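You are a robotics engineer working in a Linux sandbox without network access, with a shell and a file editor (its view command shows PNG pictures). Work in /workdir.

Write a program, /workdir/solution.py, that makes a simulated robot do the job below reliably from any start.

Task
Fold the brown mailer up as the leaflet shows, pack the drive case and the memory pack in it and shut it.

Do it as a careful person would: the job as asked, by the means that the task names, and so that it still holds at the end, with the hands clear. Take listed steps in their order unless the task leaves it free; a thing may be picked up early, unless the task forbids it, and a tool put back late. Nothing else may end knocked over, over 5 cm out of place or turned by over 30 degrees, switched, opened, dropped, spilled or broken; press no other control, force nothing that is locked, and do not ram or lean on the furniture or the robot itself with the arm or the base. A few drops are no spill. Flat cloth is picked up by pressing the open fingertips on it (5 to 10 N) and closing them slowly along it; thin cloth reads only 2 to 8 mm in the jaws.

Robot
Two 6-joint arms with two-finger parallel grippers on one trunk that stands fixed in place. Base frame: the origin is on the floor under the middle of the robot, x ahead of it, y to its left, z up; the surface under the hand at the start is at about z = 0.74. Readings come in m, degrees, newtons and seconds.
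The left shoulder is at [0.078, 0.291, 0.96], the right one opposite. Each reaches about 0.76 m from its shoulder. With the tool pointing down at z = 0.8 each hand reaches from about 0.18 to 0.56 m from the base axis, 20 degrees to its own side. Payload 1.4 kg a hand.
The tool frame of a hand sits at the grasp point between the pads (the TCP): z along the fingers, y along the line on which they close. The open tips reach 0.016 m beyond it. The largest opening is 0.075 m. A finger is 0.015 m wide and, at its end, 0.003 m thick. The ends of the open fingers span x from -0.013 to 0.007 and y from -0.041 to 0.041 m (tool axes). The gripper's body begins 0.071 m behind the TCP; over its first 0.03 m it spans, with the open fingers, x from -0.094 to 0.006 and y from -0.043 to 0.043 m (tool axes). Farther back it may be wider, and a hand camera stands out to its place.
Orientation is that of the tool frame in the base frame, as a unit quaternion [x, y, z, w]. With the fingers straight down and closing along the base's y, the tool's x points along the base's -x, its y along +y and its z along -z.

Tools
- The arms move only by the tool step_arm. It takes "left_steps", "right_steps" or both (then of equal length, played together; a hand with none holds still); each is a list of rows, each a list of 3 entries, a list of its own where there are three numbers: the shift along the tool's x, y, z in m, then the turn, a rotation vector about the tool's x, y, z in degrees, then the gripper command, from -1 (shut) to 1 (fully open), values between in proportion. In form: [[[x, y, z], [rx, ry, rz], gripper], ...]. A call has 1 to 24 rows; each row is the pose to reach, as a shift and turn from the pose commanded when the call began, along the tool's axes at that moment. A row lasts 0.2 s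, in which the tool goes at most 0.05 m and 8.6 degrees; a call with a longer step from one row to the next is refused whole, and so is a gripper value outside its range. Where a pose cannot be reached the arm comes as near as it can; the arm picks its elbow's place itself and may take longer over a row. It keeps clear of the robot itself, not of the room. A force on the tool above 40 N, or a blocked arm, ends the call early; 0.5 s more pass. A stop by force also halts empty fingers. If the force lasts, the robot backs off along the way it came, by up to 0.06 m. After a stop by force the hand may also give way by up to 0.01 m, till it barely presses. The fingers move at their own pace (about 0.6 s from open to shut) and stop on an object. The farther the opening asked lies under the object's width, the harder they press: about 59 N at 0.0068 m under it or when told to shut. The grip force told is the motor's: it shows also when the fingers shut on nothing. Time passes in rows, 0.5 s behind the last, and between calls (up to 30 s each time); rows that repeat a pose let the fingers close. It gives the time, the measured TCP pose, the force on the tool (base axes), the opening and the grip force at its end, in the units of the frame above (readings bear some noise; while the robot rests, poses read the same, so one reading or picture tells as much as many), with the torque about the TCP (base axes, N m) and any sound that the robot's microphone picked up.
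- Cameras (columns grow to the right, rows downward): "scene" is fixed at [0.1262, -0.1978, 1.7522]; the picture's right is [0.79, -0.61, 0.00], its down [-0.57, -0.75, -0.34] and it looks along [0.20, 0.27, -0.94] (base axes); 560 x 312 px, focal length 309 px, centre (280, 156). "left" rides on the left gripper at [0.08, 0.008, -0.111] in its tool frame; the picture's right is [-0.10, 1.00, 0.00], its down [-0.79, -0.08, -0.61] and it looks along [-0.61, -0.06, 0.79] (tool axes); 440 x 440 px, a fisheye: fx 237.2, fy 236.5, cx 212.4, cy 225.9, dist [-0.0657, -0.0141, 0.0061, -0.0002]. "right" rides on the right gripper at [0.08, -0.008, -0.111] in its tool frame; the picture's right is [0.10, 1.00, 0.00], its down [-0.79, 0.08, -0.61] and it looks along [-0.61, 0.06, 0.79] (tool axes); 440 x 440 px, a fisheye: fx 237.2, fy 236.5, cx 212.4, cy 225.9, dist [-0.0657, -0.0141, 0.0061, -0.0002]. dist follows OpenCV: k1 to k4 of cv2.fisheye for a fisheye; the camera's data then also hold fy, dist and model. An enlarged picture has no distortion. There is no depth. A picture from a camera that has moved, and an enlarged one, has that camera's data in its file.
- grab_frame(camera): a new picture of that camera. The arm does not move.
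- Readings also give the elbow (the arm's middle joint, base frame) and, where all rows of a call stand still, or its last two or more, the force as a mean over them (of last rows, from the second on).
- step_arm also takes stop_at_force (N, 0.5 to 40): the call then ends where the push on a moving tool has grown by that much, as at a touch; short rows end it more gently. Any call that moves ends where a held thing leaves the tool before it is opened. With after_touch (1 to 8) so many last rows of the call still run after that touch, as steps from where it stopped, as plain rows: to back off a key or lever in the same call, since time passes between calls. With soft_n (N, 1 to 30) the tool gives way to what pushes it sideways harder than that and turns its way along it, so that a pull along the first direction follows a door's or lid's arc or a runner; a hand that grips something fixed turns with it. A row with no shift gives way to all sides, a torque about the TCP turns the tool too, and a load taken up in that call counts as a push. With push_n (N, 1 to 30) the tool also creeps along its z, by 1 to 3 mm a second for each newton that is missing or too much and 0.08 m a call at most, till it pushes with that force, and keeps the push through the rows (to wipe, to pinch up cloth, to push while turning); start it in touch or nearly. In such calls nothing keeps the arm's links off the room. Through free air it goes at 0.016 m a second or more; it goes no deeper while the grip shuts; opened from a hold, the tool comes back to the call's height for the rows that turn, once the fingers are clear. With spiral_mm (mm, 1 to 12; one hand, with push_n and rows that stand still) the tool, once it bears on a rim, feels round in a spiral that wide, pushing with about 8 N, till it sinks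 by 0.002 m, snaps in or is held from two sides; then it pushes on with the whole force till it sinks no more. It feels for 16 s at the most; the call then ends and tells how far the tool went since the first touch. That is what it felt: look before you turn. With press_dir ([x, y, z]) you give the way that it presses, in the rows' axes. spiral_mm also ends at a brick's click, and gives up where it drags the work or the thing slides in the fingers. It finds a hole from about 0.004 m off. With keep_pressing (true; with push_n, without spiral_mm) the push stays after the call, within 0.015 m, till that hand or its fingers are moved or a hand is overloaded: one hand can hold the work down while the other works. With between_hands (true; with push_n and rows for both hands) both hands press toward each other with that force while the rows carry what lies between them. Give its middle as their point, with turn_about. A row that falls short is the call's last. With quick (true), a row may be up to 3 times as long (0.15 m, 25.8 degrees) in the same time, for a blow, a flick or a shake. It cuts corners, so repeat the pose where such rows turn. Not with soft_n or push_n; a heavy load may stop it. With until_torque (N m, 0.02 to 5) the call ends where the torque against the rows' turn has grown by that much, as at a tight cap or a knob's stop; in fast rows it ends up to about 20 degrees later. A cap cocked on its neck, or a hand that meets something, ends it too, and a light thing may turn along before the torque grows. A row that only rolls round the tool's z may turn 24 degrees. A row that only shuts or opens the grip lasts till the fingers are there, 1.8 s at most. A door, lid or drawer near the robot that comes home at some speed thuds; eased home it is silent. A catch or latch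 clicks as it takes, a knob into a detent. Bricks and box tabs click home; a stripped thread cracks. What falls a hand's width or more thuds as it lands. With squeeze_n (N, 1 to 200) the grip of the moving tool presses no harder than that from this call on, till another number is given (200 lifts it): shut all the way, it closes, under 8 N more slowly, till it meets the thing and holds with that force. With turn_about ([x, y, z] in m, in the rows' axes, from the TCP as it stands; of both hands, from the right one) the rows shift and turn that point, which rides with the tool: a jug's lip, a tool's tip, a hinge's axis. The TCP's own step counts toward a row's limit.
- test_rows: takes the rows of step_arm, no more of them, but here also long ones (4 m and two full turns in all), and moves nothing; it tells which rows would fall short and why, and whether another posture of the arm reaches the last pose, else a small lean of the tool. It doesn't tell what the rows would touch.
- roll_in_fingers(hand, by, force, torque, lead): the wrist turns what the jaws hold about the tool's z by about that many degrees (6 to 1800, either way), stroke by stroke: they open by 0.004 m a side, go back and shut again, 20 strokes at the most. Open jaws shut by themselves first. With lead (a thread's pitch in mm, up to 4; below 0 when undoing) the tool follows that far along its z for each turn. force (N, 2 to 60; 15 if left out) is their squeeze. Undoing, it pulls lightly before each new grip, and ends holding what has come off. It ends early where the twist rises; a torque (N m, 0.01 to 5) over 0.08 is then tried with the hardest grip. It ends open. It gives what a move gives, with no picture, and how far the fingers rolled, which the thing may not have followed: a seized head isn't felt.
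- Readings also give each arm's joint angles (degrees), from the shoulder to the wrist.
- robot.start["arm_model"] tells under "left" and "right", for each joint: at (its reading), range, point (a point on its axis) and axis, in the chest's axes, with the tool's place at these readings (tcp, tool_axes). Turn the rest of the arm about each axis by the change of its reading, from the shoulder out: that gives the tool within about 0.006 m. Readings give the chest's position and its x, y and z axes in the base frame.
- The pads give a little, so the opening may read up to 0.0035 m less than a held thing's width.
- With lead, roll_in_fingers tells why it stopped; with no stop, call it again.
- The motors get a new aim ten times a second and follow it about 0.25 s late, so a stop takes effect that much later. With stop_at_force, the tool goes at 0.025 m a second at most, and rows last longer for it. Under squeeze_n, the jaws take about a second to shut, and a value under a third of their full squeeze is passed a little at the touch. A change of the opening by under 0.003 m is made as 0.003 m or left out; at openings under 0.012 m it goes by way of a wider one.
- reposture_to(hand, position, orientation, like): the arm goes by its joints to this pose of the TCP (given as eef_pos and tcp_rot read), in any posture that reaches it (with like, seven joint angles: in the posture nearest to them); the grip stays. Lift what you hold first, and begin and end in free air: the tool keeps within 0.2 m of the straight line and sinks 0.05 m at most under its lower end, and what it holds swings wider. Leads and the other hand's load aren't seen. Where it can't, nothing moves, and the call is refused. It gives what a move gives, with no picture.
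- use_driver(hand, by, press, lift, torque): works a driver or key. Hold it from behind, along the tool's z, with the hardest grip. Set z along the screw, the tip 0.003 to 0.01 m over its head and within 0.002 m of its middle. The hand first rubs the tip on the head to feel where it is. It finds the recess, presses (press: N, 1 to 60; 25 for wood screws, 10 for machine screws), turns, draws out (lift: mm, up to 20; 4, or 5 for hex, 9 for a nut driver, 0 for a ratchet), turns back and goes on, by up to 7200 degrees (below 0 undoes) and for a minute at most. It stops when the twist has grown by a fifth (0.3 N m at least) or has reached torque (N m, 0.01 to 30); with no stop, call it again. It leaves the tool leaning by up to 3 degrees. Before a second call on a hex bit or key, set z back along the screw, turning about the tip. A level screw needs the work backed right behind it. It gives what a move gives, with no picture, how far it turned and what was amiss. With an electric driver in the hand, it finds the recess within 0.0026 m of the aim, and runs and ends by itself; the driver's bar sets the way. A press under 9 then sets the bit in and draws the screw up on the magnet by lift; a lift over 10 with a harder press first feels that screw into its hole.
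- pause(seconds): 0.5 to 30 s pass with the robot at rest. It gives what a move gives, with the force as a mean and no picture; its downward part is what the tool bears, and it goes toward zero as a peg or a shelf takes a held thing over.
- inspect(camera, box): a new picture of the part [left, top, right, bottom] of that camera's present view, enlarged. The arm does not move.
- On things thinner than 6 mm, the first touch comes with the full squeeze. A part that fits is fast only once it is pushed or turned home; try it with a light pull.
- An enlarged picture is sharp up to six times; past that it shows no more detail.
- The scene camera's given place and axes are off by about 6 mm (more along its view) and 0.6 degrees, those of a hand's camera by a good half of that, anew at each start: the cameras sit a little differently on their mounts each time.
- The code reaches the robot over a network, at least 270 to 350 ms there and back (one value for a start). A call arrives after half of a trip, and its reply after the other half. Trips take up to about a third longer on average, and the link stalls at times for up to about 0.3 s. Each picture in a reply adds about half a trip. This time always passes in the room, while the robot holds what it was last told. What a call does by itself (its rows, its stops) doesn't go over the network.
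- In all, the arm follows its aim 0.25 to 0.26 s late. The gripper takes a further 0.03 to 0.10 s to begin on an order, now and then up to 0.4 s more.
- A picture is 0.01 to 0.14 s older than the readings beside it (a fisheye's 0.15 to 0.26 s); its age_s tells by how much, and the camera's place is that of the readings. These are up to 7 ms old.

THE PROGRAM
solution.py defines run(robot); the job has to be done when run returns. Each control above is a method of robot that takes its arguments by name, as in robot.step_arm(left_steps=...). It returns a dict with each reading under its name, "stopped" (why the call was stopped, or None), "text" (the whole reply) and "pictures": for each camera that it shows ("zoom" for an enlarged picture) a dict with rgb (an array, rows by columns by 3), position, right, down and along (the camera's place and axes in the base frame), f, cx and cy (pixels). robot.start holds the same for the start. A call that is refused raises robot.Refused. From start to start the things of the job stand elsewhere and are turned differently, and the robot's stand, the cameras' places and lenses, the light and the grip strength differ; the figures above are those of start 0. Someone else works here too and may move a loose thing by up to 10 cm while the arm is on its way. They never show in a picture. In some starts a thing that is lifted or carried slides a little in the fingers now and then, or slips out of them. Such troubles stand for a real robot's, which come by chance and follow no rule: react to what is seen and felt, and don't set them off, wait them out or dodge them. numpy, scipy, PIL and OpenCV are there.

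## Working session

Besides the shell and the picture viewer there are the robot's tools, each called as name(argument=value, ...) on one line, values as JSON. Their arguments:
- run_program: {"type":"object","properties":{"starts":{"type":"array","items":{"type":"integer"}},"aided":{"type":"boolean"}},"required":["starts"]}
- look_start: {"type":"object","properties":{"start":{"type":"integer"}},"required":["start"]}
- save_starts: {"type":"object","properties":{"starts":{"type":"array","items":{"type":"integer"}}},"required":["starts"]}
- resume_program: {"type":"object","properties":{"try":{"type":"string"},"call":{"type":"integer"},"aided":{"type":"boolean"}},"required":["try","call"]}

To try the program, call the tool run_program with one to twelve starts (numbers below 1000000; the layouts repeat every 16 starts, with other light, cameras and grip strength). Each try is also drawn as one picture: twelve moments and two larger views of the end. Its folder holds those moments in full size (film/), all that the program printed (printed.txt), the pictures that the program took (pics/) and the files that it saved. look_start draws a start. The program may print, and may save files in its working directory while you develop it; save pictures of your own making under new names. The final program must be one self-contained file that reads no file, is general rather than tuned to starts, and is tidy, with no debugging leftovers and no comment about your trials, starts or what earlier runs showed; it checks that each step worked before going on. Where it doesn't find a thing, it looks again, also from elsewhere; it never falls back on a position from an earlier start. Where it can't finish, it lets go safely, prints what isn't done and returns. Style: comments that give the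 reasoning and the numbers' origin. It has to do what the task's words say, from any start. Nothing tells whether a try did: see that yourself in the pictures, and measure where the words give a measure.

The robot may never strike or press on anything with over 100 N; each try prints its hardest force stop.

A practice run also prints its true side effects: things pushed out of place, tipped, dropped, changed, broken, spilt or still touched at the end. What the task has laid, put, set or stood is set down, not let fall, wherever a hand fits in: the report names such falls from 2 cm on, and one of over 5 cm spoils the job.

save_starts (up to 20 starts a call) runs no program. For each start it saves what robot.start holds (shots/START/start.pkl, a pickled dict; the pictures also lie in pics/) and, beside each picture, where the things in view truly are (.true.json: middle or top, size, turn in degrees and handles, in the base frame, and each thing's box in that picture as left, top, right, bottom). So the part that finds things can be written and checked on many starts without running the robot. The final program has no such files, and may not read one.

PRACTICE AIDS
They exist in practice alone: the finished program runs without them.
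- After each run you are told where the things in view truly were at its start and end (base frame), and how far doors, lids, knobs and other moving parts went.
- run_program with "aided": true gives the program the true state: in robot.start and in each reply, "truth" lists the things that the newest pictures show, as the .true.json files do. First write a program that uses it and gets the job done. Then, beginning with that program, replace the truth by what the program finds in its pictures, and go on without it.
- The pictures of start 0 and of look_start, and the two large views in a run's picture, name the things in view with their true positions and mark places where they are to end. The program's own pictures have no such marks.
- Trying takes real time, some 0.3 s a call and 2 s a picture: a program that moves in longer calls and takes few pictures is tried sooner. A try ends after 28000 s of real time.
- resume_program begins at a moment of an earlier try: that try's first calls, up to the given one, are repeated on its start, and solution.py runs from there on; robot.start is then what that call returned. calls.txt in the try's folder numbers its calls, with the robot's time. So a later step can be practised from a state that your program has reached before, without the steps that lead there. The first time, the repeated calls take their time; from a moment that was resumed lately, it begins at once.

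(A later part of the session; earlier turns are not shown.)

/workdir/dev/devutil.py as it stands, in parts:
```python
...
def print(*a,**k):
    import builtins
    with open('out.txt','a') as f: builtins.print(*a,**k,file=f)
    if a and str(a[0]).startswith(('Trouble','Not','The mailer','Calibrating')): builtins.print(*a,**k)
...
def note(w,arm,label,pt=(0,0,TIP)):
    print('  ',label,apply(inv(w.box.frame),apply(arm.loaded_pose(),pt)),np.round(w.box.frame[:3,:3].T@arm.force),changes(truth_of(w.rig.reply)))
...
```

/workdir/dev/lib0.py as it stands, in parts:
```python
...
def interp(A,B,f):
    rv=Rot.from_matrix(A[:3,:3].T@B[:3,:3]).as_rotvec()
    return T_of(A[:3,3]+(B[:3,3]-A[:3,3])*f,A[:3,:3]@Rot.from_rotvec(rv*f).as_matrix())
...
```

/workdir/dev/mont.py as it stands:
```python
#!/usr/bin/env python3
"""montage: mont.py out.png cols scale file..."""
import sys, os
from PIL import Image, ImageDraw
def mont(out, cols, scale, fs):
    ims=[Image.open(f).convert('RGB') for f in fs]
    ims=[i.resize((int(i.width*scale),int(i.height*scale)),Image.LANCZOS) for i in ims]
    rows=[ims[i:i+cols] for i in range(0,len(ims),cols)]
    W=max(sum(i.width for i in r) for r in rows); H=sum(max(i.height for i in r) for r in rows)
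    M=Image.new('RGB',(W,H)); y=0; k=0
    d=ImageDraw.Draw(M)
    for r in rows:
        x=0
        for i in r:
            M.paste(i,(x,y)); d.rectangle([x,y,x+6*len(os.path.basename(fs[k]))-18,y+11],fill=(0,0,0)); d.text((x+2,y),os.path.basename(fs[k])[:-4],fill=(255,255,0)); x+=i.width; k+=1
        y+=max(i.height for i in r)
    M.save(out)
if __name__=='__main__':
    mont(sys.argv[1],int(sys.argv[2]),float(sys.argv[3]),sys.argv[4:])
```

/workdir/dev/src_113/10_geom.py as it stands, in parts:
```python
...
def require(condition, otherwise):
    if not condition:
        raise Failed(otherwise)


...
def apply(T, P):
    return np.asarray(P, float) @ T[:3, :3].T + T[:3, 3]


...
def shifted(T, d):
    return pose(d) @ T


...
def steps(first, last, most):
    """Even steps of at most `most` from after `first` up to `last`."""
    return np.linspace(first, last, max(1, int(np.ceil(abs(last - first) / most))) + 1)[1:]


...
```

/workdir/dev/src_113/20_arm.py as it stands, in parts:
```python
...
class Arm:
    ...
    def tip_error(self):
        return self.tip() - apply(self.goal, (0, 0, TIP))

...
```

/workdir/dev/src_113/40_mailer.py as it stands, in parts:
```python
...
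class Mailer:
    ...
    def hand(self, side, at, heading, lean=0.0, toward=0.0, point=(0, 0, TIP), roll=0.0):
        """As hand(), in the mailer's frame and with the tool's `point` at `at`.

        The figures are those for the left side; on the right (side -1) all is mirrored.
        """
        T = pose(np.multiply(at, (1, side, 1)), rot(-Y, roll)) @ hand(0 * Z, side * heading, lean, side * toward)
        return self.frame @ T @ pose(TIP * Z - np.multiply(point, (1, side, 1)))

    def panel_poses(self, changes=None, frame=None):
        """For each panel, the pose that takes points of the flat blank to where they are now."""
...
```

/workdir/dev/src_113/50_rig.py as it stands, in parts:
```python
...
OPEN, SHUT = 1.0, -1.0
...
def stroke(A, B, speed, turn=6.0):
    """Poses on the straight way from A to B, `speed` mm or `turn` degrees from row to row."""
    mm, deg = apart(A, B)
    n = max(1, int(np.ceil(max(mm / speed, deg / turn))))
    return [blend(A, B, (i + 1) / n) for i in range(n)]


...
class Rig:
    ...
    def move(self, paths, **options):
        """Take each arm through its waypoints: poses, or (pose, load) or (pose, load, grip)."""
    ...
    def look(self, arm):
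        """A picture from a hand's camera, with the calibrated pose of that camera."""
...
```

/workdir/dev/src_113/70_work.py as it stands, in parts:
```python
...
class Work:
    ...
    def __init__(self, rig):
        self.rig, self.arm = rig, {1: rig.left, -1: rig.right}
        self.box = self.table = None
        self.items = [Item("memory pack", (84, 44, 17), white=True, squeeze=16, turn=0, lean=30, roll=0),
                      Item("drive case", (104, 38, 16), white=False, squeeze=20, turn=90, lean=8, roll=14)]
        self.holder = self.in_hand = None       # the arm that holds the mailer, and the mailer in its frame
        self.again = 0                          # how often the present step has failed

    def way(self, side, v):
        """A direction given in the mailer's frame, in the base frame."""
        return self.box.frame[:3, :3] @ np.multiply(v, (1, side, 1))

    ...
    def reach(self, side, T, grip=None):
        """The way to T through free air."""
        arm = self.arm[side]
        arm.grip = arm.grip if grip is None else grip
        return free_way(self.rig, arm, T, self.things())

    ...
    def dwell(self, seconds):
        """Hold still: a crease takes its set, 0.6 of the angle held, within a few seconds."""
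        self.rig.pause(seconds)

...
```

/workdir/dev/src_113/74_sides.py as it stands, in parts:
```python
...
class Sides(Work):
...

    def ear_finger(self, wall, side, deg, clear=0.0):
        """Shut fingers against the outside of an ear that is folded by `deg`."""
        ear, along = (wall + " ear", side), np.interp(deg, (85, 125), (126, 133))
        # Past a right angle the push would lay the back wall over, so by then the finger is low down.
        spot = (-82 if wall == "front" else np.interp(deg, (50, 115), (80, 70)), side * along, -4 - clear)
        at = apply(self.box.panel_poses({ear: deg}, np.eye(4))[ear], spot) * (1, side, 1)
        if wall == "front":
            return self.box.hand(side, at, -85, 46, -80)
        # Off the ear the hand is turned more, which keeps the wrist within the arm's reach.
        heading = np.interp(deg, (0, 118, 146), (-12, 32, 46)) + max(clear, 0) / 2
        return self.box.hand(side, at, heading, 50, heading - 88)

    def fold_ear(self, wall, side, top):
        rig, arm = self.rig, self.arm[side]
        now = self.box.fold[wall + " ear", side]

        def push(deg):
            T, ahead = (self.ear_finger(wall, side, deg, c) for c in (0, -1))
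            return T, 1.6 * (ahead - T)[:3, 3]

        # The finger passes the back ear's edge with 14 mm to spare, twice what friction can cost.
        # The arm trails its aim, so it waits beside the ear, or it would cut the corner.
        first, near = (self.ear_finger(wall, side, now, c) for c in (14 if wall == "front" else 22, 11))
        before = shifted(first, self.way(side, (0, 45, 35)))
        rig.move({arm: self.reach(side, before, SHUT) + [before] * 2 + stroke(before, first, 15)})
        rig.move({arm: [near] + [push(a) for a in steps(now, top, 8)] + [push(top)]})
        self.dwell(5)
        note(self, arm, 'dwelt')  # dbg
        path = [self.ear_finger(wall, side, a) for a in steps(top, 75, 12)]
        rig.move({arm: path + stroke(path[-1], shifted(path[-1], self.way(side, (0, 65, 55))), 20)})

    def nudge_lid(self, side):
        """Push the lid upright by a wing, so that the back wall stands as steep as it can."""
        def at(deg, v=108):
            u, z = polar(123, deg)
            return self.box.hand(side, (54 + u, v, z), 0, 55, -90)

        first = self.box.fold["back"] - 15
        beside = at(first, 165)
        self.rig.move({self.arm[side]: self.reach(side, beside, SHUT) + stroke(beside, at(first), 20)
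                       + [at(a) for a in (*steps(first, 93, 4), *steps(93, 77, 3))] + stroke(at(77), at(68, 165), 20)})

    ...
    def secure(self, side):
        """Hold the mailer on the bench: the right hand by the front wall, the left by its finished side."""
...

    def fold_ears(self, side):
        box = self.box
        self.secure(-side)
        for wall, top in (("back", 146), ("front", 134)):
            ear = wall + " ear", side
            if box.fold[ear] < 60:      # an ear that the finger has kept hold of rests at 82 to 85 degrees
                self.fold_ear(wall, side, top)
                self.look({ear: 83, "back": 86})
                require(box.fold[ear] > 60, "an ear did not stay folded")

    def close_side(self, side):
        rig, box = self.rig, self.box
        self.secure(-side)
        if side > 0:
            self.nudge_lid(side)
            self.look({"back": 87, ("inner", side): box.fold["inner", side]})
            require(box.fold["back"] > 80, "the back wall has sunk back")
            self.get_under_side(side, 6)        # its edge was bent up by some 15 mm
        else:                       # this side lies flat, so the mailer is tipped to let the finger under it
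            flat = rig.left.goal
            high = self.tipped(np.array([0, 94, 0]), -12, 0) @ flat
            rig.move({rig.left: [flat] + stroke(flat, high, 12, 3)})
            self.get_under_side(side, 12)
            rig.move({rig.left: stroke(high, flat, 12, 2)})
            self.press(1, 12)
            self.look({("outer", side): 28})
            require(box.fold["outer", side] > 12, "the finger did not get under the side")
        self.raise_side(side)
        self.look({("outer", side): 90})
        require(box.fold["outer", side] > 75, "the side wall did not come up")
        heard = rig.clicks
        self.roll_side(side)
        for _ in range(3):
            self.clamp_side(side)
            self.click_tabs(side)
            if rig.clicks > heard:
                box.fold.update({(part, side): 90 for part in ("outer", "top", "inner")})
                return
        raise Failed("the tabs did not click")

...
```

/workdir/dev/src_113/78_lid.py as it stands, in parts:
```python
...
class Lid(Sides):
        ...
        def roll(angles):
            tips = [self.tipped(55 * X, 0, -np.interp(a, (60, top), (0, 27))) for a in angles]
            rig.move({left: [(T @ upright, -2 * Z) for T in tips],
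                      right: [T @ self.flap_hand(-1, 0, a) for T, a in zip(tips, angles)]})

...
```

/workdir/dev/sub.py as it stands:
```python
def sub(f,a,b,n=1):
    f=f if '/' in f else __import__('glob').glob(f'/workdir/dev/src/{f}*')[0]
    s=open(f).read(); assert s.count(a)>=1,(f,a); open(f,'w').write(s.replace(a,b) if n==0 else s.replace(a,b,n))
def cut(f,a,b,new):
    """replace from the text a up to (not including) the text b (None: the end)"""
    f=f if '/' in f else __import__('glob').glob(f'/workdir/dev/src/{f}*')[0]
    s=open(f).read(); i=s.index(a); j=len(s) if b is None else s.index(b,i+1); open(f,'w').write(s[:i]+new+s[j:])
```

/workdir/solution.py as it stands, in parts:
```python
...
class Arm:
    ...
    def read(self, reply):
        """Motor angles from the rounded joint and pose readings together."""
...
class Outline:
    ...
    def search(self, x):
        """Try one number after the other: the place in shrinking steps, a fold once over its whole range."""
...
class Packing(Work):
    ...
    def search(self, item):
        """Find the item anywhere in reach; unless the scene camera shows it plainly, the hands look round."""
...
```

run_program(starts=[360002,382001,426014], aided=true)

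```text
start 360002: the program ran to its end; ended at 476 s after 229 calls; force stops 0; side effects: mailer front is still touched; picture: runs/114_start360002/film.png
truly, at the start (base frame, m): brown mailer middle [0.499, -0.13, 0.741], turned 33.0 degrees; drive case middle [0.515, 0.312, 0.748], turned -113.0 degrees; brown mailer inside top [0.497, -0.127, 0.743], turned 33.0 degrees; memory pack middle [0.518, -0.355, 0.748], turned -94.0 degrees; brown mailer left inner wall middle [0.34, -0.235, 0.741], turned to 0.0 degrees (shut 90.0, open 0.0); brown mailer left front ear middle [0.45, -0.262, 0.741], turned to -0.0 degrees (shut 90.0, open 0.0); brown mailer left wall top middle [0.367, -0.217, 0.741], turned to 0.0 degrees (shut 90.0, open 0.0); brown mailer tuck flap middle [0.363, 0.076, 0.741], turned to -0.0 degrees (shut 90.0, open 0.0); brown mailer left outer wall middle [0.396, -0.198, 0.741], turned to -0.0 degrees (shut 90.0, open 0.0)
truly, at the end (base frame, m): brown mailer middle [0.429, -0.003, 0.742], turned -90.0 degrees; drive case middle [0.533, 0.337, 0.748], turned 170.0 degrees; brown mailer inside top [0.433, -0.003, 0.743], turned -90.0 degrees; memory pack middle [0.519, -0.372, 0.748], turned -170.0 degrees; brown mailer right front ear middle [0.37, -0.116, 0.77], turned to -7.1 degrees (shut 90.0, open 0.0); brown mailer front wall middle [0.374, -0.002, 0.772], turned to 87.9 degrees (shut 90.0, open 0.0); brown mailer left inner wall middle [0.43, 0.187, 0.75], turned to 9.8 degrees (shut 90.0, open 0.0); brown mailer right outer wall middle [0.428, -0.127, 0.742], turned to 0.1 degrees (shut 90.0, open 0.0); brown mailer left wall top middle [0.43, 0.155, 0.742], turned to 5.9 degrees (shut 90.0, open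 0.0); brown mailer left front ear middle [0.398, 0.091, 0.771], turned to 82.3 degrees (shut 90.0, open 0.0); brown mailer left outer wall middle [0.43, 0.121, 0.742], turned to 0.0 degrees (shut 90.0, open 0.0); brown mailer right wall top middle [0.428, -0.161, 0.742], turned to 0.9 degrees (shut 90.0, open 0.0); brown mailer left back ear middle [0.467, 0.09, 0.775], turned to 83.2 degrees (shut 90.0, open 0.0); brown mailer right back ear middle [0.493, -0.116, 0.769], turned to -10.1 degrees (shut 90.0, open 0.0); brown mailer left lid wing middle [0.51, 0.101, 0.852], turned to 0.0 degrees (shut 90.0, open 0.0); brown mailer back wall middle [0.49, -0.003, 0.771], turned to 76.5 degrees (shut 90.0, open 0.0)
truly, parts that move: brown mailer left inner wall turns from 90 (shut) to 0 (open) degrees: 0 at the start, 0 to 27.2 on the way, 9.8 at the end; brown mailer left front ear turns from 90 (shut) to 0 (open) degrees: -0 at the start, -19 to 140.6 on the way, 82.3 at the end; brown mailer left wall top turns from 90 (shut) to 0 (open) degrees: 0 at the start, 0 to 19.2 on the way, 5.9 at the end; brown mailer tuck flap turns from 90 (shut) to 0 (open) degrees: -0 at the start, -0 to 0.1 on the way, 0.1 at the end; brown mailer left outer wall turns from 90 (shut) to 0 (open) degrees: -0 at the start, -0.1 to 5.2 on the way, 0 at the end; brown mailer left back ear turns from 90 (shut) to 0 (open) degrees: 0 at the start, -24 to 142 on the way, 83.2 at the end; brown mailer front wall turns from 90 (shut) to 0 (open) degrees: 0 at the start, 0 to 143.2 on the way, 87.9 at the end; brown mailer lid turns from 90 (shut) to 0 (open) degrees: -0 at the start, -0 to 10.2 on the way, 0.8 at the end
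The mailer is folded, packed and shut.

start 382001: the program ran to its end; ended at 409 s after 198 calls; force stops 0; side effects: mailer front is still touched; picture: runs/114_start382001/film.png
truly, at the start (base frame, m): brown mailer middle [0.447, -0.158, 0.741], turned -55.0 degrees; drive case middle [0.471, 0.293, 0.748], turned -29.0 degrees; brown mailer inside top [0.45, -0.156, 0.743], turned -55.0 degrees; memory pack middle [0.501, -0.435, 0.748], turned -10.0 degrees; brown mailer right front ear middle [0.444, -0.299, 0.741], turned to -0.0 degrees (shut 90.0, open 0.0); brown mailer front wall middle [0.378, -0.207, 0.741], turned to 0.0 degrees (shut 90.0, open 0.0)
truly, at the end (base frame, m): brown mailer middle [0.415, -0.008, 0.742], turned -91.0 degrees; drive case middle [0.52, 0.333, 0.748], turned -11.0 degrees; brown mailer inside top [0.419, -0.008, 0.743], turned -91.0 degrees; memory pack middle [0.501, -0.435, 0.748], turned -10.0 degrees; brown mailer right front ear middle [0.354, -0.12, 0.77], turned to -10.0 degrees (shut 90.0, open 0.0); brown mailer front wall middle [0.36, -0.007, 0.772], turned to 87.6 degrees (shut 90.0, open 0.0); brown mailer left inner wall middle [0.418, 0.182, 0.749], turned to 8.1 degrees (shut 90.0, open 0.0); brown mailer right outer wall middle [0.414, -0.132, 0.742], turned to 0.1 degrees (shut 90.0, open 0.0); brown mailer left wall top middle [0.417, 0.15, 0.742], turned to 5.5 degrees (shut 90.0, open 0.0); brown mailer left front ear middle [0.385, 0.085, 0.772], turned to 82.9 degrees (shut 90.0, open 0.0); brown mailer left outer wall middle [0.417, 0.116, 0.742], turned to 0.1 degrees (shut 90.0, open 0.0); brown mailer right wall top middle [0.413, -0.166, 0.742], turned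 to 0.8 degrees (shut 90.0, open 0.0); brown mailer left back ear middle [0.455, 0.085, 0.775], turned to 82.1 degrees (shut 90.0, open 0.0); brown mailer left lid wing middle [0.498, 0.095, 0.852], turned to 0.0 degrees (shut 90.0, open 0.0); brown mailer right back ear middle [0.479, -0.122, 0.769], turned to -9.5 degrees (shut 90.0, open 0.0); brown mailer back wall middle [0.477, -0.009, 0.771], turned to 75.9 degrees (shut 90.0, open 0.0)
truly, parts that move: brown mailer right front ear turns from 90 (shut) to 0 (open) degrees: -0 at the start, -23.3 to 1.3 on the way, -10 at the end; brown mailer front wall turns from 90 (shut) to 0 (open) degrees: 0 at the start, 0 to 144.7 on the way, 87.6 at the end; brown mailer right outer wall turns from 90 (shut) to 0 (open) degrees: -0 at the start, -0 to 0.4 on the way, 0.1 at the end; brown mailer right wall top turns from 90 (shut) to 0 (open) degrees: 0 at the start, 0 to 1 on the way, 0.8 at the end; brown mailer right inner wall turns from 90 (shut) to 0 (open) degrees: 0 at the start, 0 to 1 on the way, 0.8 at the end; brown mailer left front ear turns from 90 (shut) to 0 (open) degrees: -0 at the start, -23.3 to 141.7 on the way, 82.9 at the end; brown mailer right back ear turns from 90 (shut) to 0 (open) degrees: 0 at the start, -22.1 to 0 on the way, -9.5 at the end; brown mailer left back ear turns from 90 (shut) to 0 (open) degrees: 0 at the start, -22.1 to 140.5 on the way, 82.1 at the end
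The mailer is folded, packed and shut.

start 426014: the program ran to its end; ended at 417 s after 193 calls; force stops 0; side effects: mailer front is still touched; picture: runs/114_start426014/film.png
truly, at the start (base frame, m): brown mailer middle [0.34, -0.059, 0.741], turned -136.0 degrees; drive case middle [0.331, 0.363, 0.748], turned 44.0 degrees; brown mailer inside top [0.343, -0.061, 0.743], turned -136.0 degrees; memory pack middle [0.355, -0.35, 0.748], turned 66.0 degrees; brown mailer right lid wing middle [0.381, -0.252, 0.741], turned to 0.0 degrees (shut 90.0, open 0.0); brown mailer right back ear middle [0.316, -0.197, 0.741], turned to 0.0 degrees (shut 90.0, open 0.0); brown mailer right inner wall middle [0.203, -0.191, 0.741], turned to 0.0 degrees (shut 90.0, open 0.0); brown mailer right wall top middle [0.227, -0.168, 0.741], turned to 0.0 degrees (shut 90.0, open 0.0); brown mailer right outer wall middle [0.251, -0.145, 0.741], turned to -0.0 degrees (shut 90.0, open 0.0)
truly, at the end (base frame, m): brown mailer middle [0.419, 0.0, 0.742], turned -90.0 degrees; drive case middle [0.331, 0.363, 0.748], turned 44.0 degrees; brown mailer inside top [0.423, 0.0, 0.743], turned -90.0 degrees; memory pack middle [0.343, -0.38, 0.748], turned 71.0 degrees; brown mailer right front ear middle [0.36, -0.113, 0.77], turned to -11.0 degrees (shut 90.0, open 0.0); brown mailer front wall middle [0.364, 0.0, 0.772], turned to 87.5 degrees (shut 90.0, open 0.0); brown mailer left inner wall middle [0.418, 0.19, 0.75], turned to 9.7 degrees (shut 90.0, open 0.0); brown mailer right outer wall middle [0.42, -0.124, 0.742], turned to 0.2 degrees (shut 90.0, open 0.0); brown mailer left wall top middle [0.418, 0.158, 0.742], turned to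 5.0 degrees (shut 90.0, open 0.0); brown mailer left front ear middle [0.387, 0.093, 0.772], turned to 82.4 degrees (shut 90.0, open 0.0); brown mailer left outer wall middle [0.418, 0.124, 0.742], turned to 0.2 degrees (shut 90.0, open 0.0); brown mailer right wall top middle [0.42, -0.158, 0.742], turned to 0.0 degrees (shut 90.0, open 0.0); brown mailer left back ear middle [0.456, 0.093, 0.775], turned to 84.8 degrees (shut 90.0, open 0.0); brown mailer left lid wing middle [0.497, 0.105, 0.853], turned to 0.0 degrees (shut 90.0, open 0.0); brown mailer right back ear middle [0.484, -0.113, 0.769], turned to -10.2 degrees (shut 90.0, open 0.0); brown mailer back wall middle [0.48, 0.001, 0.771], turned to 77.3 degrees (shut 90.0, open 0.0)
truly, parts that move: brown mailer right lid wing turns from 90 (shut) to 0 (open) degrees: 0 at the start, 0 to 0 on the way, 0 at the end; brown mailer right back ear turns from 90 (shut) to 0 (open) degrees: 0 at the start, -23.9 to 0 on the way, -10.2 at the end; brown mailer right inner wall turns from 90 (shut) to 0 (open) degrees: 0 at the start, 0 to 0 on the way, -0 at the end; brown mailer right wall top turns from 90 (shut) to 0 (open) degrees: 0 at the start, 0 to 0.1 on the way, 0 at the end; brown mailer right outer wall turns from 90 (shut) to 0 (open) degrees: -0 at the start, -0 to 0.6 on the way, 0.2 at the end; brown mailer tuck flap turns from 90 (shut) to 0 (open) degrees: -0 at the start, -0 to 0.1 on the way, 0.1 at the end; brown mailer lid turns from 90 (shut) to 0 (open) degrees: -0 at the start, -0 to 10.2 on the way, 0.8 at the end; brown mailer back wall turns from 90 (shut) to 0 (open) degrees: -0 at the start, -0.2 to 146.4 on the way, 77.3 at the end
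The mailer is folded, packed and shut.
```

```bash
cd /workdir; cp dev/final_108.py solution.py; for d in runs/114_start*; do echo $d; awk '/--- fold_earsL/{f=1} f' $d/out.txt | cut -c1-200; done
```

```text
runs/114_start360002
--- fold_earsL t=415 call 204
L17 Job.secure+14 [381.2   6.1  -9.7] err [ 0.4 -0.2 -0.5] front:87(+0) back:87(+1) q 0.83 | 
L18 Job.review+2 [418.4   0.4  -0.1] err [ 0.5  0.3 -0.4] back:85(+0) beL:-10 feL:-6 q 0.88 | front=88 back=84
   dwelt [30.6 58.2 21.7] [1. 2. 1.] back=76 beL=142
L19 Job.fold_ears+7 [418.2  -0.8   0.3] err [ 0.5 -1.  -0.1] beL:92(+9) back:77(+0) q 0.89 | beL=83
   dwelt [-23.5  62.6  30.6] [ 3.  0. -1.] feL=141
L20 Job.fold_ears+7 [418.4  -0.7   0.2] err [ 0.5 -0.9  0. ] feL:96(+13) back:77(+1) q 0.86 | feL=82
The mailer is folded, packed and shut.
runs/114_start382001
--- fold_earsL t=349 call 173
L13 Job.secure+14 [387.7   7.8  -9.2] err [ 0.4  1.2 -0.2] front:87(+0) back:87(+1) q 0.85 | 
L14 Job.review+2 [419.8  -1.3   0.1] err [1.2 0.5 0.1] back:83(+0) beL:-10 feL:-9 q 0.88 | back=82
   dwelt [30.  57.6 22.9] [-0.  0.  2.] back=76 beL=140
L15 Job.fold_ears+7 [419.6  -1.5   0. ] err [ 1.1  0.2 -0.1] beL:86(+4) back:76(+0) q 0.9 | beL=82
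   dwelt [-25.7  62.6  29.9] [ 2.  0. -0.] feL=142
L16 Job.fold_ears+7 [419.7  -2.    0.1] err [ 1.2 -0.3 -0. ] feL:89(+6) back:76(+0) q 0.9 | feL=83
The mailer is folded, packed and shut.
runs/114_start426014
--- fold_earsL t=352 call 168
L13 Job.secure+14 [363.1   4.  -25.4] err [ 0.1  0.3 -0.3] front:88(+1) back:87(+1) q 0.84 | 
L14 Job.review+2 [419.8   0.3   0.4] err [ 1.5  0.1 -0. ] back:85(+1) beL:-11 feL:-11 q 0.83 | back=84
   dwelt [29.7 57.8 20.2] [-0.  1. -0.] back=77 beL=145
L15 Job.fold_ears+7 [419.2   0.5   0.5] err [ 1.   0.2 -0. ] beL:86(+1) back:78(+1) q 0.89 | beL=85
   dwelt [-25.4  62.9  30. ] [ 2.  1. -1.] feL=141
L16 Job.fold_ears+7 [418.7  -0.6   0.3] err [ 0.3 -0.6 -0. ] feL:68(-14) back:78(+1) q 0.87 | feL=82
The mailer is folded, packed and shut.
```

```bash
cd /workdir; cat > dev/peek.py <<'E'
def run(robot):
    s = robot.start
    for k in ("left_eef_pos", "left_ft_force", "left_joint angles", "left_opening", "right_eef_pos", "right_ft_force"):
        print(k, s.get(k))
    for c in ("left", "right"):
        robot.grab_frame(camera=c)
E
cp dev/peek.py solution.py; python3 - <<'E'
import re
t=open('/workdir/runs/114_start360002/log.txt',errors='ignore').read()
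for b in re.split(r'(?m)^(?=#\d+ )',t):
    h=b.split('\n')[0]
    if 'fold_ear\'' in h:
        g=lambda k:(re.search(k+r': (.*)',b) or [0,''])[1]
        print(h[:13],h[-7:],g('\nt'),g('left_eef_pos'),g('left_ft_force'),g('left_joint angles'),g('right_eef_pos'),g('right_ft_force'))
E
```

```text
#216 step_arm ', 16)] 439.8 [0.516, 0.1262, 0.7806] [0.7, 0.4, 0.1] [5.3, 63.1, 0.0, 68.2, 37.7, 40.9, 10.2] [0.3752, -0.0719, 0.7895] [-1.5, 0.1, 15.4]
#217 step_arm ', 22)] 445.0 [0.4455, 0.0563, 0.7899] [0.4, 1.5, 0.5] [21.5, 38.5, 0.0, 134.1, -45.6, 74.6, 77.9] [0.3752, -0.0719, 0.7895] [-1.2, 1.1, 15.6]
#218 pause [' s', 5)]      
#219 step_arm ', 11)] 454.0 [0.4464, 0.1786, 0.8364] [-0.9, 0.6, -1.3] [-1.8, 33.7, 0.0, 111.3, 13.8, 43.3, 24.8] [0.3752, -0.0719, 0.7895] [-2.8, -1.1, 16.6]
#223 step_arm ', 20)] 460.7 [0.343, 0.1253, 0.7867] [-0.6, -0.3, 0.9] [18.3, 18.2, 0.0, 144.4, -12.7, 51.0, -53.8] [0.3753, -0.0719, 0.7895] [-1.8, -0.1, 14.6]
#224 step_arm ', 20)] 465.6 [0.397, 0.0616, 0.7934] [2.5, 0.3, -0.6] [24.7, 28.2, 0.0, 126.6, -9.2, 52.7, -46.3] [0.3754, -0.0719, 0.7895] [-0.6, 0.2, 15.4]
#225 pause [' s', 5)]      
#226 step_arm ', 10)] 474.5 [0.4009, 0.1769, 0.8442] [2.0, -0.8, -0.8] [6.6, 15.7, 0.0, 125.8, 18.4, 47.1, -68.6] [0.3754, -0.0719, 0.7895] [-1.8, -0.7, 14.2]
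```

resume_program(try="113_start360002", call=208)

```text
start 360002: the program ran to its end; ended at 434 s after 2 calls; force stops 0; side effects: mailer front is still touched; picture: runs/115_start360002/film.png
truly, at the start (base frame, m): brown mailer middle [0.499, -0.13, 0.741], turned 33.0 degrees; drive case middle [0.515, 0.312, 0.748], turned -113.0 degrees; brown mailer inside top [0.497, -0.127, 0.743], turned 33.0 degrees; memory pack middle [0.518, -0.355, 0.748], turned -94.0 degrees; brown mailer left inner wall middle [0.34, -0.235, 0.741], turned to 0.0 degrees (shut 90.0, open 0.0); brown mailer left front ear middle [0.45, -0.262, 0.741], turned to -0.0 degrees (shut 90.0, open 0.0); brown mailer left wall top middle [0.367, -0.217, 0.741], turned to 0.0 degrees (shut 90.0, open 0.0); brown mailer tuck flap middle [0.363, 0.076, 0.741], turned to -0.0 degrees (shut 90.0, open 0.0); brown mailer left outer wall middle [0.396, -0.198, 0.741], turned to -0.0 degrees (shut 90.0, open 0.0)
truly, at the end (base frame, m): brown mailer middle [0.427, -0.003, 0.742], turned -90.0 degrees; drive case middle [0.534, 0.338, 0.748], turned 170.0 degrees; brown mailer inside top [0.431, -0.003, 0.743], turned -90.0 degrees; memory pack middle [0.519, -0.372, 0.748], turned -171.0 degrees; brown mailer left back ear middle [0.489, 0.11, 0.77], turned to -10.9 degrees (shut 90.0, open 0.0); brown mailer right front ear middle [0.369, -0.116, 0.77], turned to -6.6 degrees (shut 90.0, open 0.0); brown mailer front wall middle [0.372, -0.002, 0.772], turned to 87.8 degrees (shut 90.0, open 0.0); brown mailer left lid wing middle [0.49, 0.101, 0.855], turned to 0.2 degrees (shut 90.0, open 0.0); brown mailer left outer wall middle [0.428, 0.121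, 0.742], turned to -0.0 degrees (shut 90.0, open 0.0); brown mailer right outer wall middle [0.426, -0.127, 0.742], turned to 0.1 degrees (shut 90.0, open 0.0); brown mailer left wall top middle [0.428, 0.155, 0.742], turned to 6.9 degrees (shut 90.0, open 0.0); brown mailer left inner wall middle [0.428, 0.187, 0.751], turned to 9.3 degrees (shut 90.0, open 0.0); brown mailer right wall top middle [0.426, -0.16, 0.742], turned to 0.9 degrees (shut 90.0, open 0.0); brown mailer right back ear middle [0.487, -0.116, 0.77], turned to -10.9 degrees (shut 90.0, open 0.0); brown mailer back wall middle [0.484, -0.003, 0.772], turned to 85.2 degrees (shut 90.0, open 0.0); brown mailer right lid wing middle [0.489, -0.107, 0.855], turned to 0.2 degrees (shut 90.0, open 0.0)
truly, parts that move: brown mailer left inner wall turns from 90 (shut) to 0 (open) degrees: 0 at the start, 0 to 26.3 on the way, 9.3 at the end; brown mailer left front ear turns from 90 (shut) to 0 (open) degrees: -0 at the start, -18 to 0.9 on the way, -6.6 at the end; brown mailer left wall top turns from 90 (shut) to 0 (open) degrees: 0 at the start, 0 to 21.4 on the way, 6.9 at the end; brown mailer tuck flap turns from 90 (shut) to 0 (open) degrees: -0 at the start, -0 to 0.2 on the way, 0.2 at the end; brown mailer left outer wall turns from 90 (shut) to 0 (open) degrees: -0 at the start, -0.1 to 5.6 on the way, -0 at the end; brown mailer left back ear turns from 90 (shut) to 0 (open) degrees: 0 at the start, -24.7 to 0.1 on the way, -10.9 at the end; brown mailer front wall turns from 90 (shut) to 0 (open) degrees: 0 at the start, 0 to 142.8 on the way, 87.8 at the end; brown mailer lid turns from 90 (shut) to 0 (open) degrees: -0 at the start, -0 to 10.6 on the way, 1 at the end
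left_eef_pos [0.5132, 0.1246, 0.7827]
left_ft_force [0.4, 0.6, -0.1]
left_joint angles [5.5, 62.2, 0.0, 69.5, 37.1, 40.9, 10.5]
left_opening 0.0
right_eef_pos [0.3734, -0.0692, 0.7924]
right_ft_force [-0.8, -0.7, 14.8]
```

resume_program(try="113_start360002", call=209)

```text
start 360002: the program ran to its end; ended at 439 s after 2 calls; force stops 0; side effects: mailer front is still touched; mailer left back ear is still touched; picture: runs/116_start360002/film.png
truly, at the start (base frame, m): brown mailer middle [0.499, -0.13, 0.741], turned 33.0 degrees; drive case middle [0.515, 0.312, 0.748], turned -113.0 degrees; brown mailer inside top [0.497, -0.127, 0.743], turned 33.0 degrees; memory pack middle [0.518, -0.355, 0.748], turned -94.0 degrees; brown mailer left inner wall middle [0.34, -0.235, 0.741], turned to 0.0 degrees (shut 90.0, open 0.0); brown mailer left front ear middle [0.45, -0.262, 0.741], turned to -0.0 degrees (shut 90.0, open 0.0); brown mailer left wall top middle [0.367, -0.217, 0.741], turned to 0.0 degrees (shut 90.0, open 0.0); brown mailer tuck flap middle [0.363, 0.076, 0.741], turned to -0.0 degrees (shut 90.0, open 0.0); brown mailer left outer wall middle [0.396, -0.198, 0.741], turned to -0.0 degrees (shut 90.0, open 0.0)
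truly, at the end (base frame, m): brown mailer middle [0.427, -0.008, 0.741], turned -91.0 degrees; drive case middle [0.534, 0.338, 0.748], turned 170.0 degrees; brown mailer inside top [0.431, -0.008, 0.743], turned -91.0 degrees; memory pack middle [0.519, -0.372, 0.748], turned -171.0 degrees; brown mailer left back ear middle [0.461, 0.093, 0.77], turned to 61.4 degrees (shut 90.0, open 0.0); brown mailer right front ear middle [0.367, -0.12, 0.771], turned to -6.6 degrees (shut 90.0, open 0.0); brown mailer left outer wall middle [0.43, 0.116, 0.741], turned to -0.0 degrees (shut 90.0, open 0.0); brown mailer front wall middle [0.372, -0.006, 0.772], turned to 88.7 degrees (shut 90.0, open 0.0); brown mailer left lid wing middle [0.477, 0.095, 0.855], turned to 0.2 degrees (shut 90.0, open 0.0); brown mailer left wall top middle [0.431, 0.15, 0.742], turned to 6.9 degrees (shut 90.0, open 0.0); brown mailer right outer wall middle [0.424, -0.132, 0.742], turned to 0.4 degrees (shut 90.0, open 0.0); brown mailer back wall middle [0.48, -0.009, 0.772], turned to 92.8 degrees (shut 90.0, open 0.0); brown mailer left inner wall middle [0.432, 0.182, 0.751], turned to 9.3 degrees (shut 90.0, open 0.0); brown mailer left front ear middle [0.373, 0.107, 0.771], turned to -6.6 degrees (shut 90.0, open 0.0); brown mailer right wall top middle [0.423, -0.166, 0.742], turned to 0.9 degrees (shut 90.0, open 0.0); brown mailer lid middle [0.475, -0.009, 0.855], turned to 0.8 degrees (shut 90.0, open 0.0)
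truly, parts that move: brown mailer left inner wall turns from 90 (shut) to 0 (open) degrees: 0 at the start, 0 to 9.3 on the way, 9.3 at the end; brown mailer left front ear turns from 90 (shut) to 0 (open) degrees: -0 at the start, -6.6 to -0 on the way, -6.6 at the end; brown mailer left wall top turns from 90 (shut) to 0 (open) degrees: 0 at the start, 0 to 6.9 on the way, 6.9 at the end; brown mailer tuck flap turns from 90 (shut) to 0 (open) degrees: -0 at the start, -0 to -0 on the way, -0 at the end; brown mailer left outer wall turns from 90 (shut) to 0 (open) degrees: -0 at the start, -0 to -0 on the way, -0 at the end; brown mailer left back ear turns from 90 (shut) to 0 (open) degrees: -10.9 at the start, -10.9 to 61.4 on the way, 61.4 at the end; brown mailer right front ear turns from 90 (shut) to 0 (open) degrees: -6.6 at the start, -6.6 to -6.6 on the way, -6.6 at the end; brown mailer front wall turns from 90 (shut) to 0 (open) degrees: 87.8 at the start, 87.8 to 88.7 on the way, 88.7 at the end
left_eef_pos [0.4736, 0.0804, 0.8005]
left_ft_force [1.7, 7.5, 2.3]
left_joint angles [19.3, 37.7, 0.0, 134.1, -48.4, 80.1, 78.4]
left_opening 0.0
right_eef_pos [0.3721, -0.0716, 0.7925]
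right_ft_force [-0.9, -1.6, 16.9]
```

```bash
cd /workdir; cp dev/final_108.py solution.py; python3 dev/mont.py /tmp/m9.png 4 0.8 runs/115*/pics/*_{left,right}.png runs/116*/pics/*_{left,right}.png
```

```text
(no output)
```

View /tmp/m9.png

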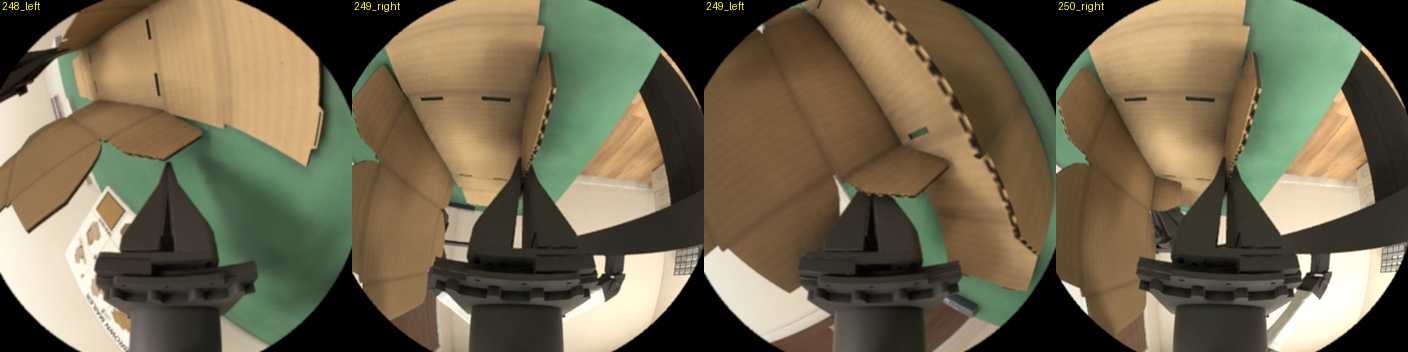

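```bash
cd /workdir
python3 - <<'E'
exec(open('/workdir/dev/sub.py').read())
cut('74','    def ear_finger(','    def nudge_lid','''    def ear_finger(self, wall, side, deg, clear=0.0):
        """Shut fingers against the outside of an ear that is folded by `deg`."""
        ear, along = (wall + " ear", side), np.interp(deg, (85, 125), (128, 133))
        # Past a right angle the push would lay the back wall over, so by then the finger is low down.
        spot = (-82 if wall == "front" else np.interp(deg, (50, 115), (80, 70)), side * along, -4 - clear)
        at = apply(self.box.panel_poses({ear: deg}, np.eye(4))[ear], spot) * (1, side, 1)
        if wall == "front":
            return self.box.hand(side, at, -85, 46, -80)
        heading = np.interp(deg, (0, 118, 146), (-2, 32, 46))       # swings the hand round the lid's wing
        return self.box.hand(side, at, heading, 50, heading - 88)

    def fold_ear(self, wall, side, top):
        """Push an ear round to `top` degrees. The finger begins behind a flat ear, wherever it stands now."""
        rig, arm = self.rig, self.arm[side]
        flat = min(self.box.fold[wall + " ear", side], -8)

        def push(deg):
            T, ahead = (self.ear_finger(wall, side, deg, c) for c in (0, -1))
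            return T, 1.6 * (ahead - T)[:3, 3]

        # The finger passes the back ear's edge with 14 mm to spare, twice what friction can cost.
        # The arm trails its aim, so it waits beside the ear, or it would cut the corner.
        first, near = (self.ear_finger(wall, side, flat, c) for c in (14 if wall == "front" else 22, 10))
        before = shifted(first, self.way(side, (0, 45, 35)))
        rig.move({arm: self.reach(side, before, SHUT) + [before] * 2 + stroke(before, first, 15)
                  + stroke(first, near, 6)})
        note(self, arm, f'near {arm.tip_error()}')  # dbg
        for a, b in ((flat, 35), (35, 80), (80, top)):      # short calls let the soft arm keep up
            rig.move({arm: [push(deg) for deg in steps(a, b, 8)]})
            note(self, arm, f'{b} {arm.tip_error()}')  # dbg
        self.dwell(5)
        note(self, arm, f'dwelt {arm.tip_error()}')  # dbg
        short = np.linalg.norm(arm.tip_error())
        path = [self.ear_finger(wall, side, a) for a in steps(top, 75, 12)]
        rig.move({arm: path + stroke(path[-1], shifted(path[-1], self.way(side, (0, 65, 55))), 20)})
        # A tip that has slid along the ear to its crease stays a whole lever, 40 mm, short.
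        require(short < 20, "the finger did not get round with the ear")

''')
cut('74','    def fold_ears(','    def close_side','''    def fold_ears(self, side):
        box = self.box
        self.secure(-side)
        for wall, top in (("back", 146), ("front", 134)):
            ear = wall + " ear", side
            if ear not in self.ears_in:
                self.fold_ear(wall, side, top)
                self.look({ear: 83, "back": 86})        # where an ear rests that the finger has kept hold of
                require(box.fold[ear] > 60, "an ear did not stay folded")
                self.ears_in.add(ear)

''')
sub('70','''        self.again = 0 ''','''        self.ears_in = set()
        self.again = 0 ''')
E
sed -n 100,120p dev/src/46_fit.py; sed -n 86,104p dev/devutil.py; grep -n -A6 "^def packed\|^def unpack" dev/devutil.py; cat dev/fv.py | head -30
```

```text
        self.seen, self.shifts = seen, x[size:]  # dbg
        hits = (np.abs(r) < 2).sum()
        return x[:size], hits, sum(part[-1] for part in seen) - hits


def fit_mailer(box, views, folds, table):
    """Set the mailer's place and the named folds from pictures."""
    outline = Outline(box, views, folds, table)
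    x, hits, misses = first = outline.refine(outline.search(outline.prior))
    fits, odd = [first], np.abs(x - outline.prior) > 12
    if odd[3:].any():       # the search tends to hide a panel that does not stand against the mat
        fits += [outline.refine(np.r_[x[:3], np.where(odd, outline.prior, x)[3:]])]
    if hits < 1.5 * (misses + 20):      # of a right outline, 70 to 95 % is borne out
        fits += [outline.refine(outline.prior), outline.refine(outline.search_widely())]
    # A surprise has to fit clearly better than what was expected.
    x, hits, misses = max(fits, key=lambda fit: fit[1] - fit[2] / 4 - 6 * (np.abs(fit[0] - outline.prior).max() > 12))
    box.quality = (round(hits / (hits + misses + 20), 2), 0)  # dbg
    require(hits > 0.4 * (misses + 20) and table.at(table.inside, x)[0] > 0, "the mailer was not recognised")
    box.place = x[:3]
    box.fold.update(zip(folds, x[3:]))

    try: out=fit_really(box,views,folds,*a,**k)
    except Failed:
        print('NOT RECOGNISED',box.quality[0]); out=dict.fromkeys(folds,0)
        if not USE_TRUTH: raise
    seen=' '.join(f"{short(k)}:{box.fold[k]:.0f}"+(f"({box.fold[k]-fold[k]:+.0f})" if k in fold else '') for k in folds)
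    print(f'L{D.n}',label,box.place,'' if place is None else f'err {box.place-place}',seen,'q',getattr(box,'quality',[0])[0],'|',changes(D.fresh))
    if USE_TRUTH and place is not None:
        box.place=place; box.fold.update({k:v for k,v in fold.items() if k!='floor' or k in folds})
    D.fresh={}
    return out
class Counted:
    def __init__(s,r): s.r=r; s.start=r.start; s.Refused=r.Refused
    def __getattr__(s,n):
        def call(**k):
            D.calls+=1; r=getattr(s.r,n)(**k); D.t=r.get('t',D.t)
            f=sys._getframe(1); names=[]
            while f and len(names)<6: names.append(f.f_code.co_name); f=f.f_back
            open('log.txt','a').write(f"#{D.calls} {n} {names} {[(a,len(b) if isinstance(b,list) else b) for a,b in k.items()]}\n{r['text'][:1500] if n=='step_arm' else ''}\n"); return r
        return call
29:def packed(views): return [dict(lens={**v.lens,'rgb':cv2.imencode('.png',v.rgb)[1]},camera=v.camera,open=np.packbits(v.open)) for v in views]
30:def unpacked(vs):
31-    out=[]
32-    for d in vs:
33-        v=View({**d['lens'],'rgb':cv2.imdecode(d['lens']['rgb'],1)},d['camera']); v.open=np.unpackbits(d['open'])[:v.open.size].reshape(v.open.shape)>0; out.append(v)
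34-    return out
35-def print(*a,**k):
36-    import builtins
# fv.py run/start/n ... : picture + classes + true outline (cyan) and fitted (red)
exec(open('/workdir/dev/off.py').read())
import sys
rows=[]; cls='-c' in sys.argv; hands='-h' in sys.argv
for a in [a for a in sys.argv[1:] if a[0]!='-']:
    r,s,n=a.split('/'); d=pickle.load(open(f'/workdir/runs/{r}_start{s}/look{n}.pkl','rb')); b=Mailer((0,0,0)); b.__dict__.update(d['box']); views=unpacked(d['views'])[hands:]
    t=Mailer(b.place if d['place'] is None else d['place']); t.pivot=b.pivot; t.fold.update(b.fold); t.fold.update({k:v for k,v in d['fold'].items() if k!='floor' or k in d['folds']})
    try: fit_really(b,views,d['folds'],table_of(s))
    except Failed: pass
    tiles=[]
    for v in views:
        img=v.rgb[...,::-1].copy()
        for bx,c in ((t,(255,255,0)),(b,(0,0,255))):
            o=Outline(bx,[v],[],table_of(s)); m=o.mask(v,o.corners(o.prior)[0])
            cv2.drawContours(img,cv2.findContours(m,cv2.RETR_LIST,cv2.CHAIN_APPROX_NONE)[0],-1,c,1)
        cl=np.full(v.rgb.shape,60,np.uint8); cl[v.mat]=(0,120,0); cl[v.grey]=(200,200,200); cl[v.card]=(0,140,250); cl[~v.open]//=2
        for im in (img,cl)[:1+cls]: tiles.append(cv2.resize(im,(int(im.shape[1]*330/im.shape[0]),330)))
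    rows.append(np.hstack(tiles))
W=max(r.shape[1] for r in rows); cv2.imwrite('/workdir/pics/m.png',np.vstack([np.pad(r,((0,0),(0,W-r.shape[1]),(0,0))) for r in rows]))
```

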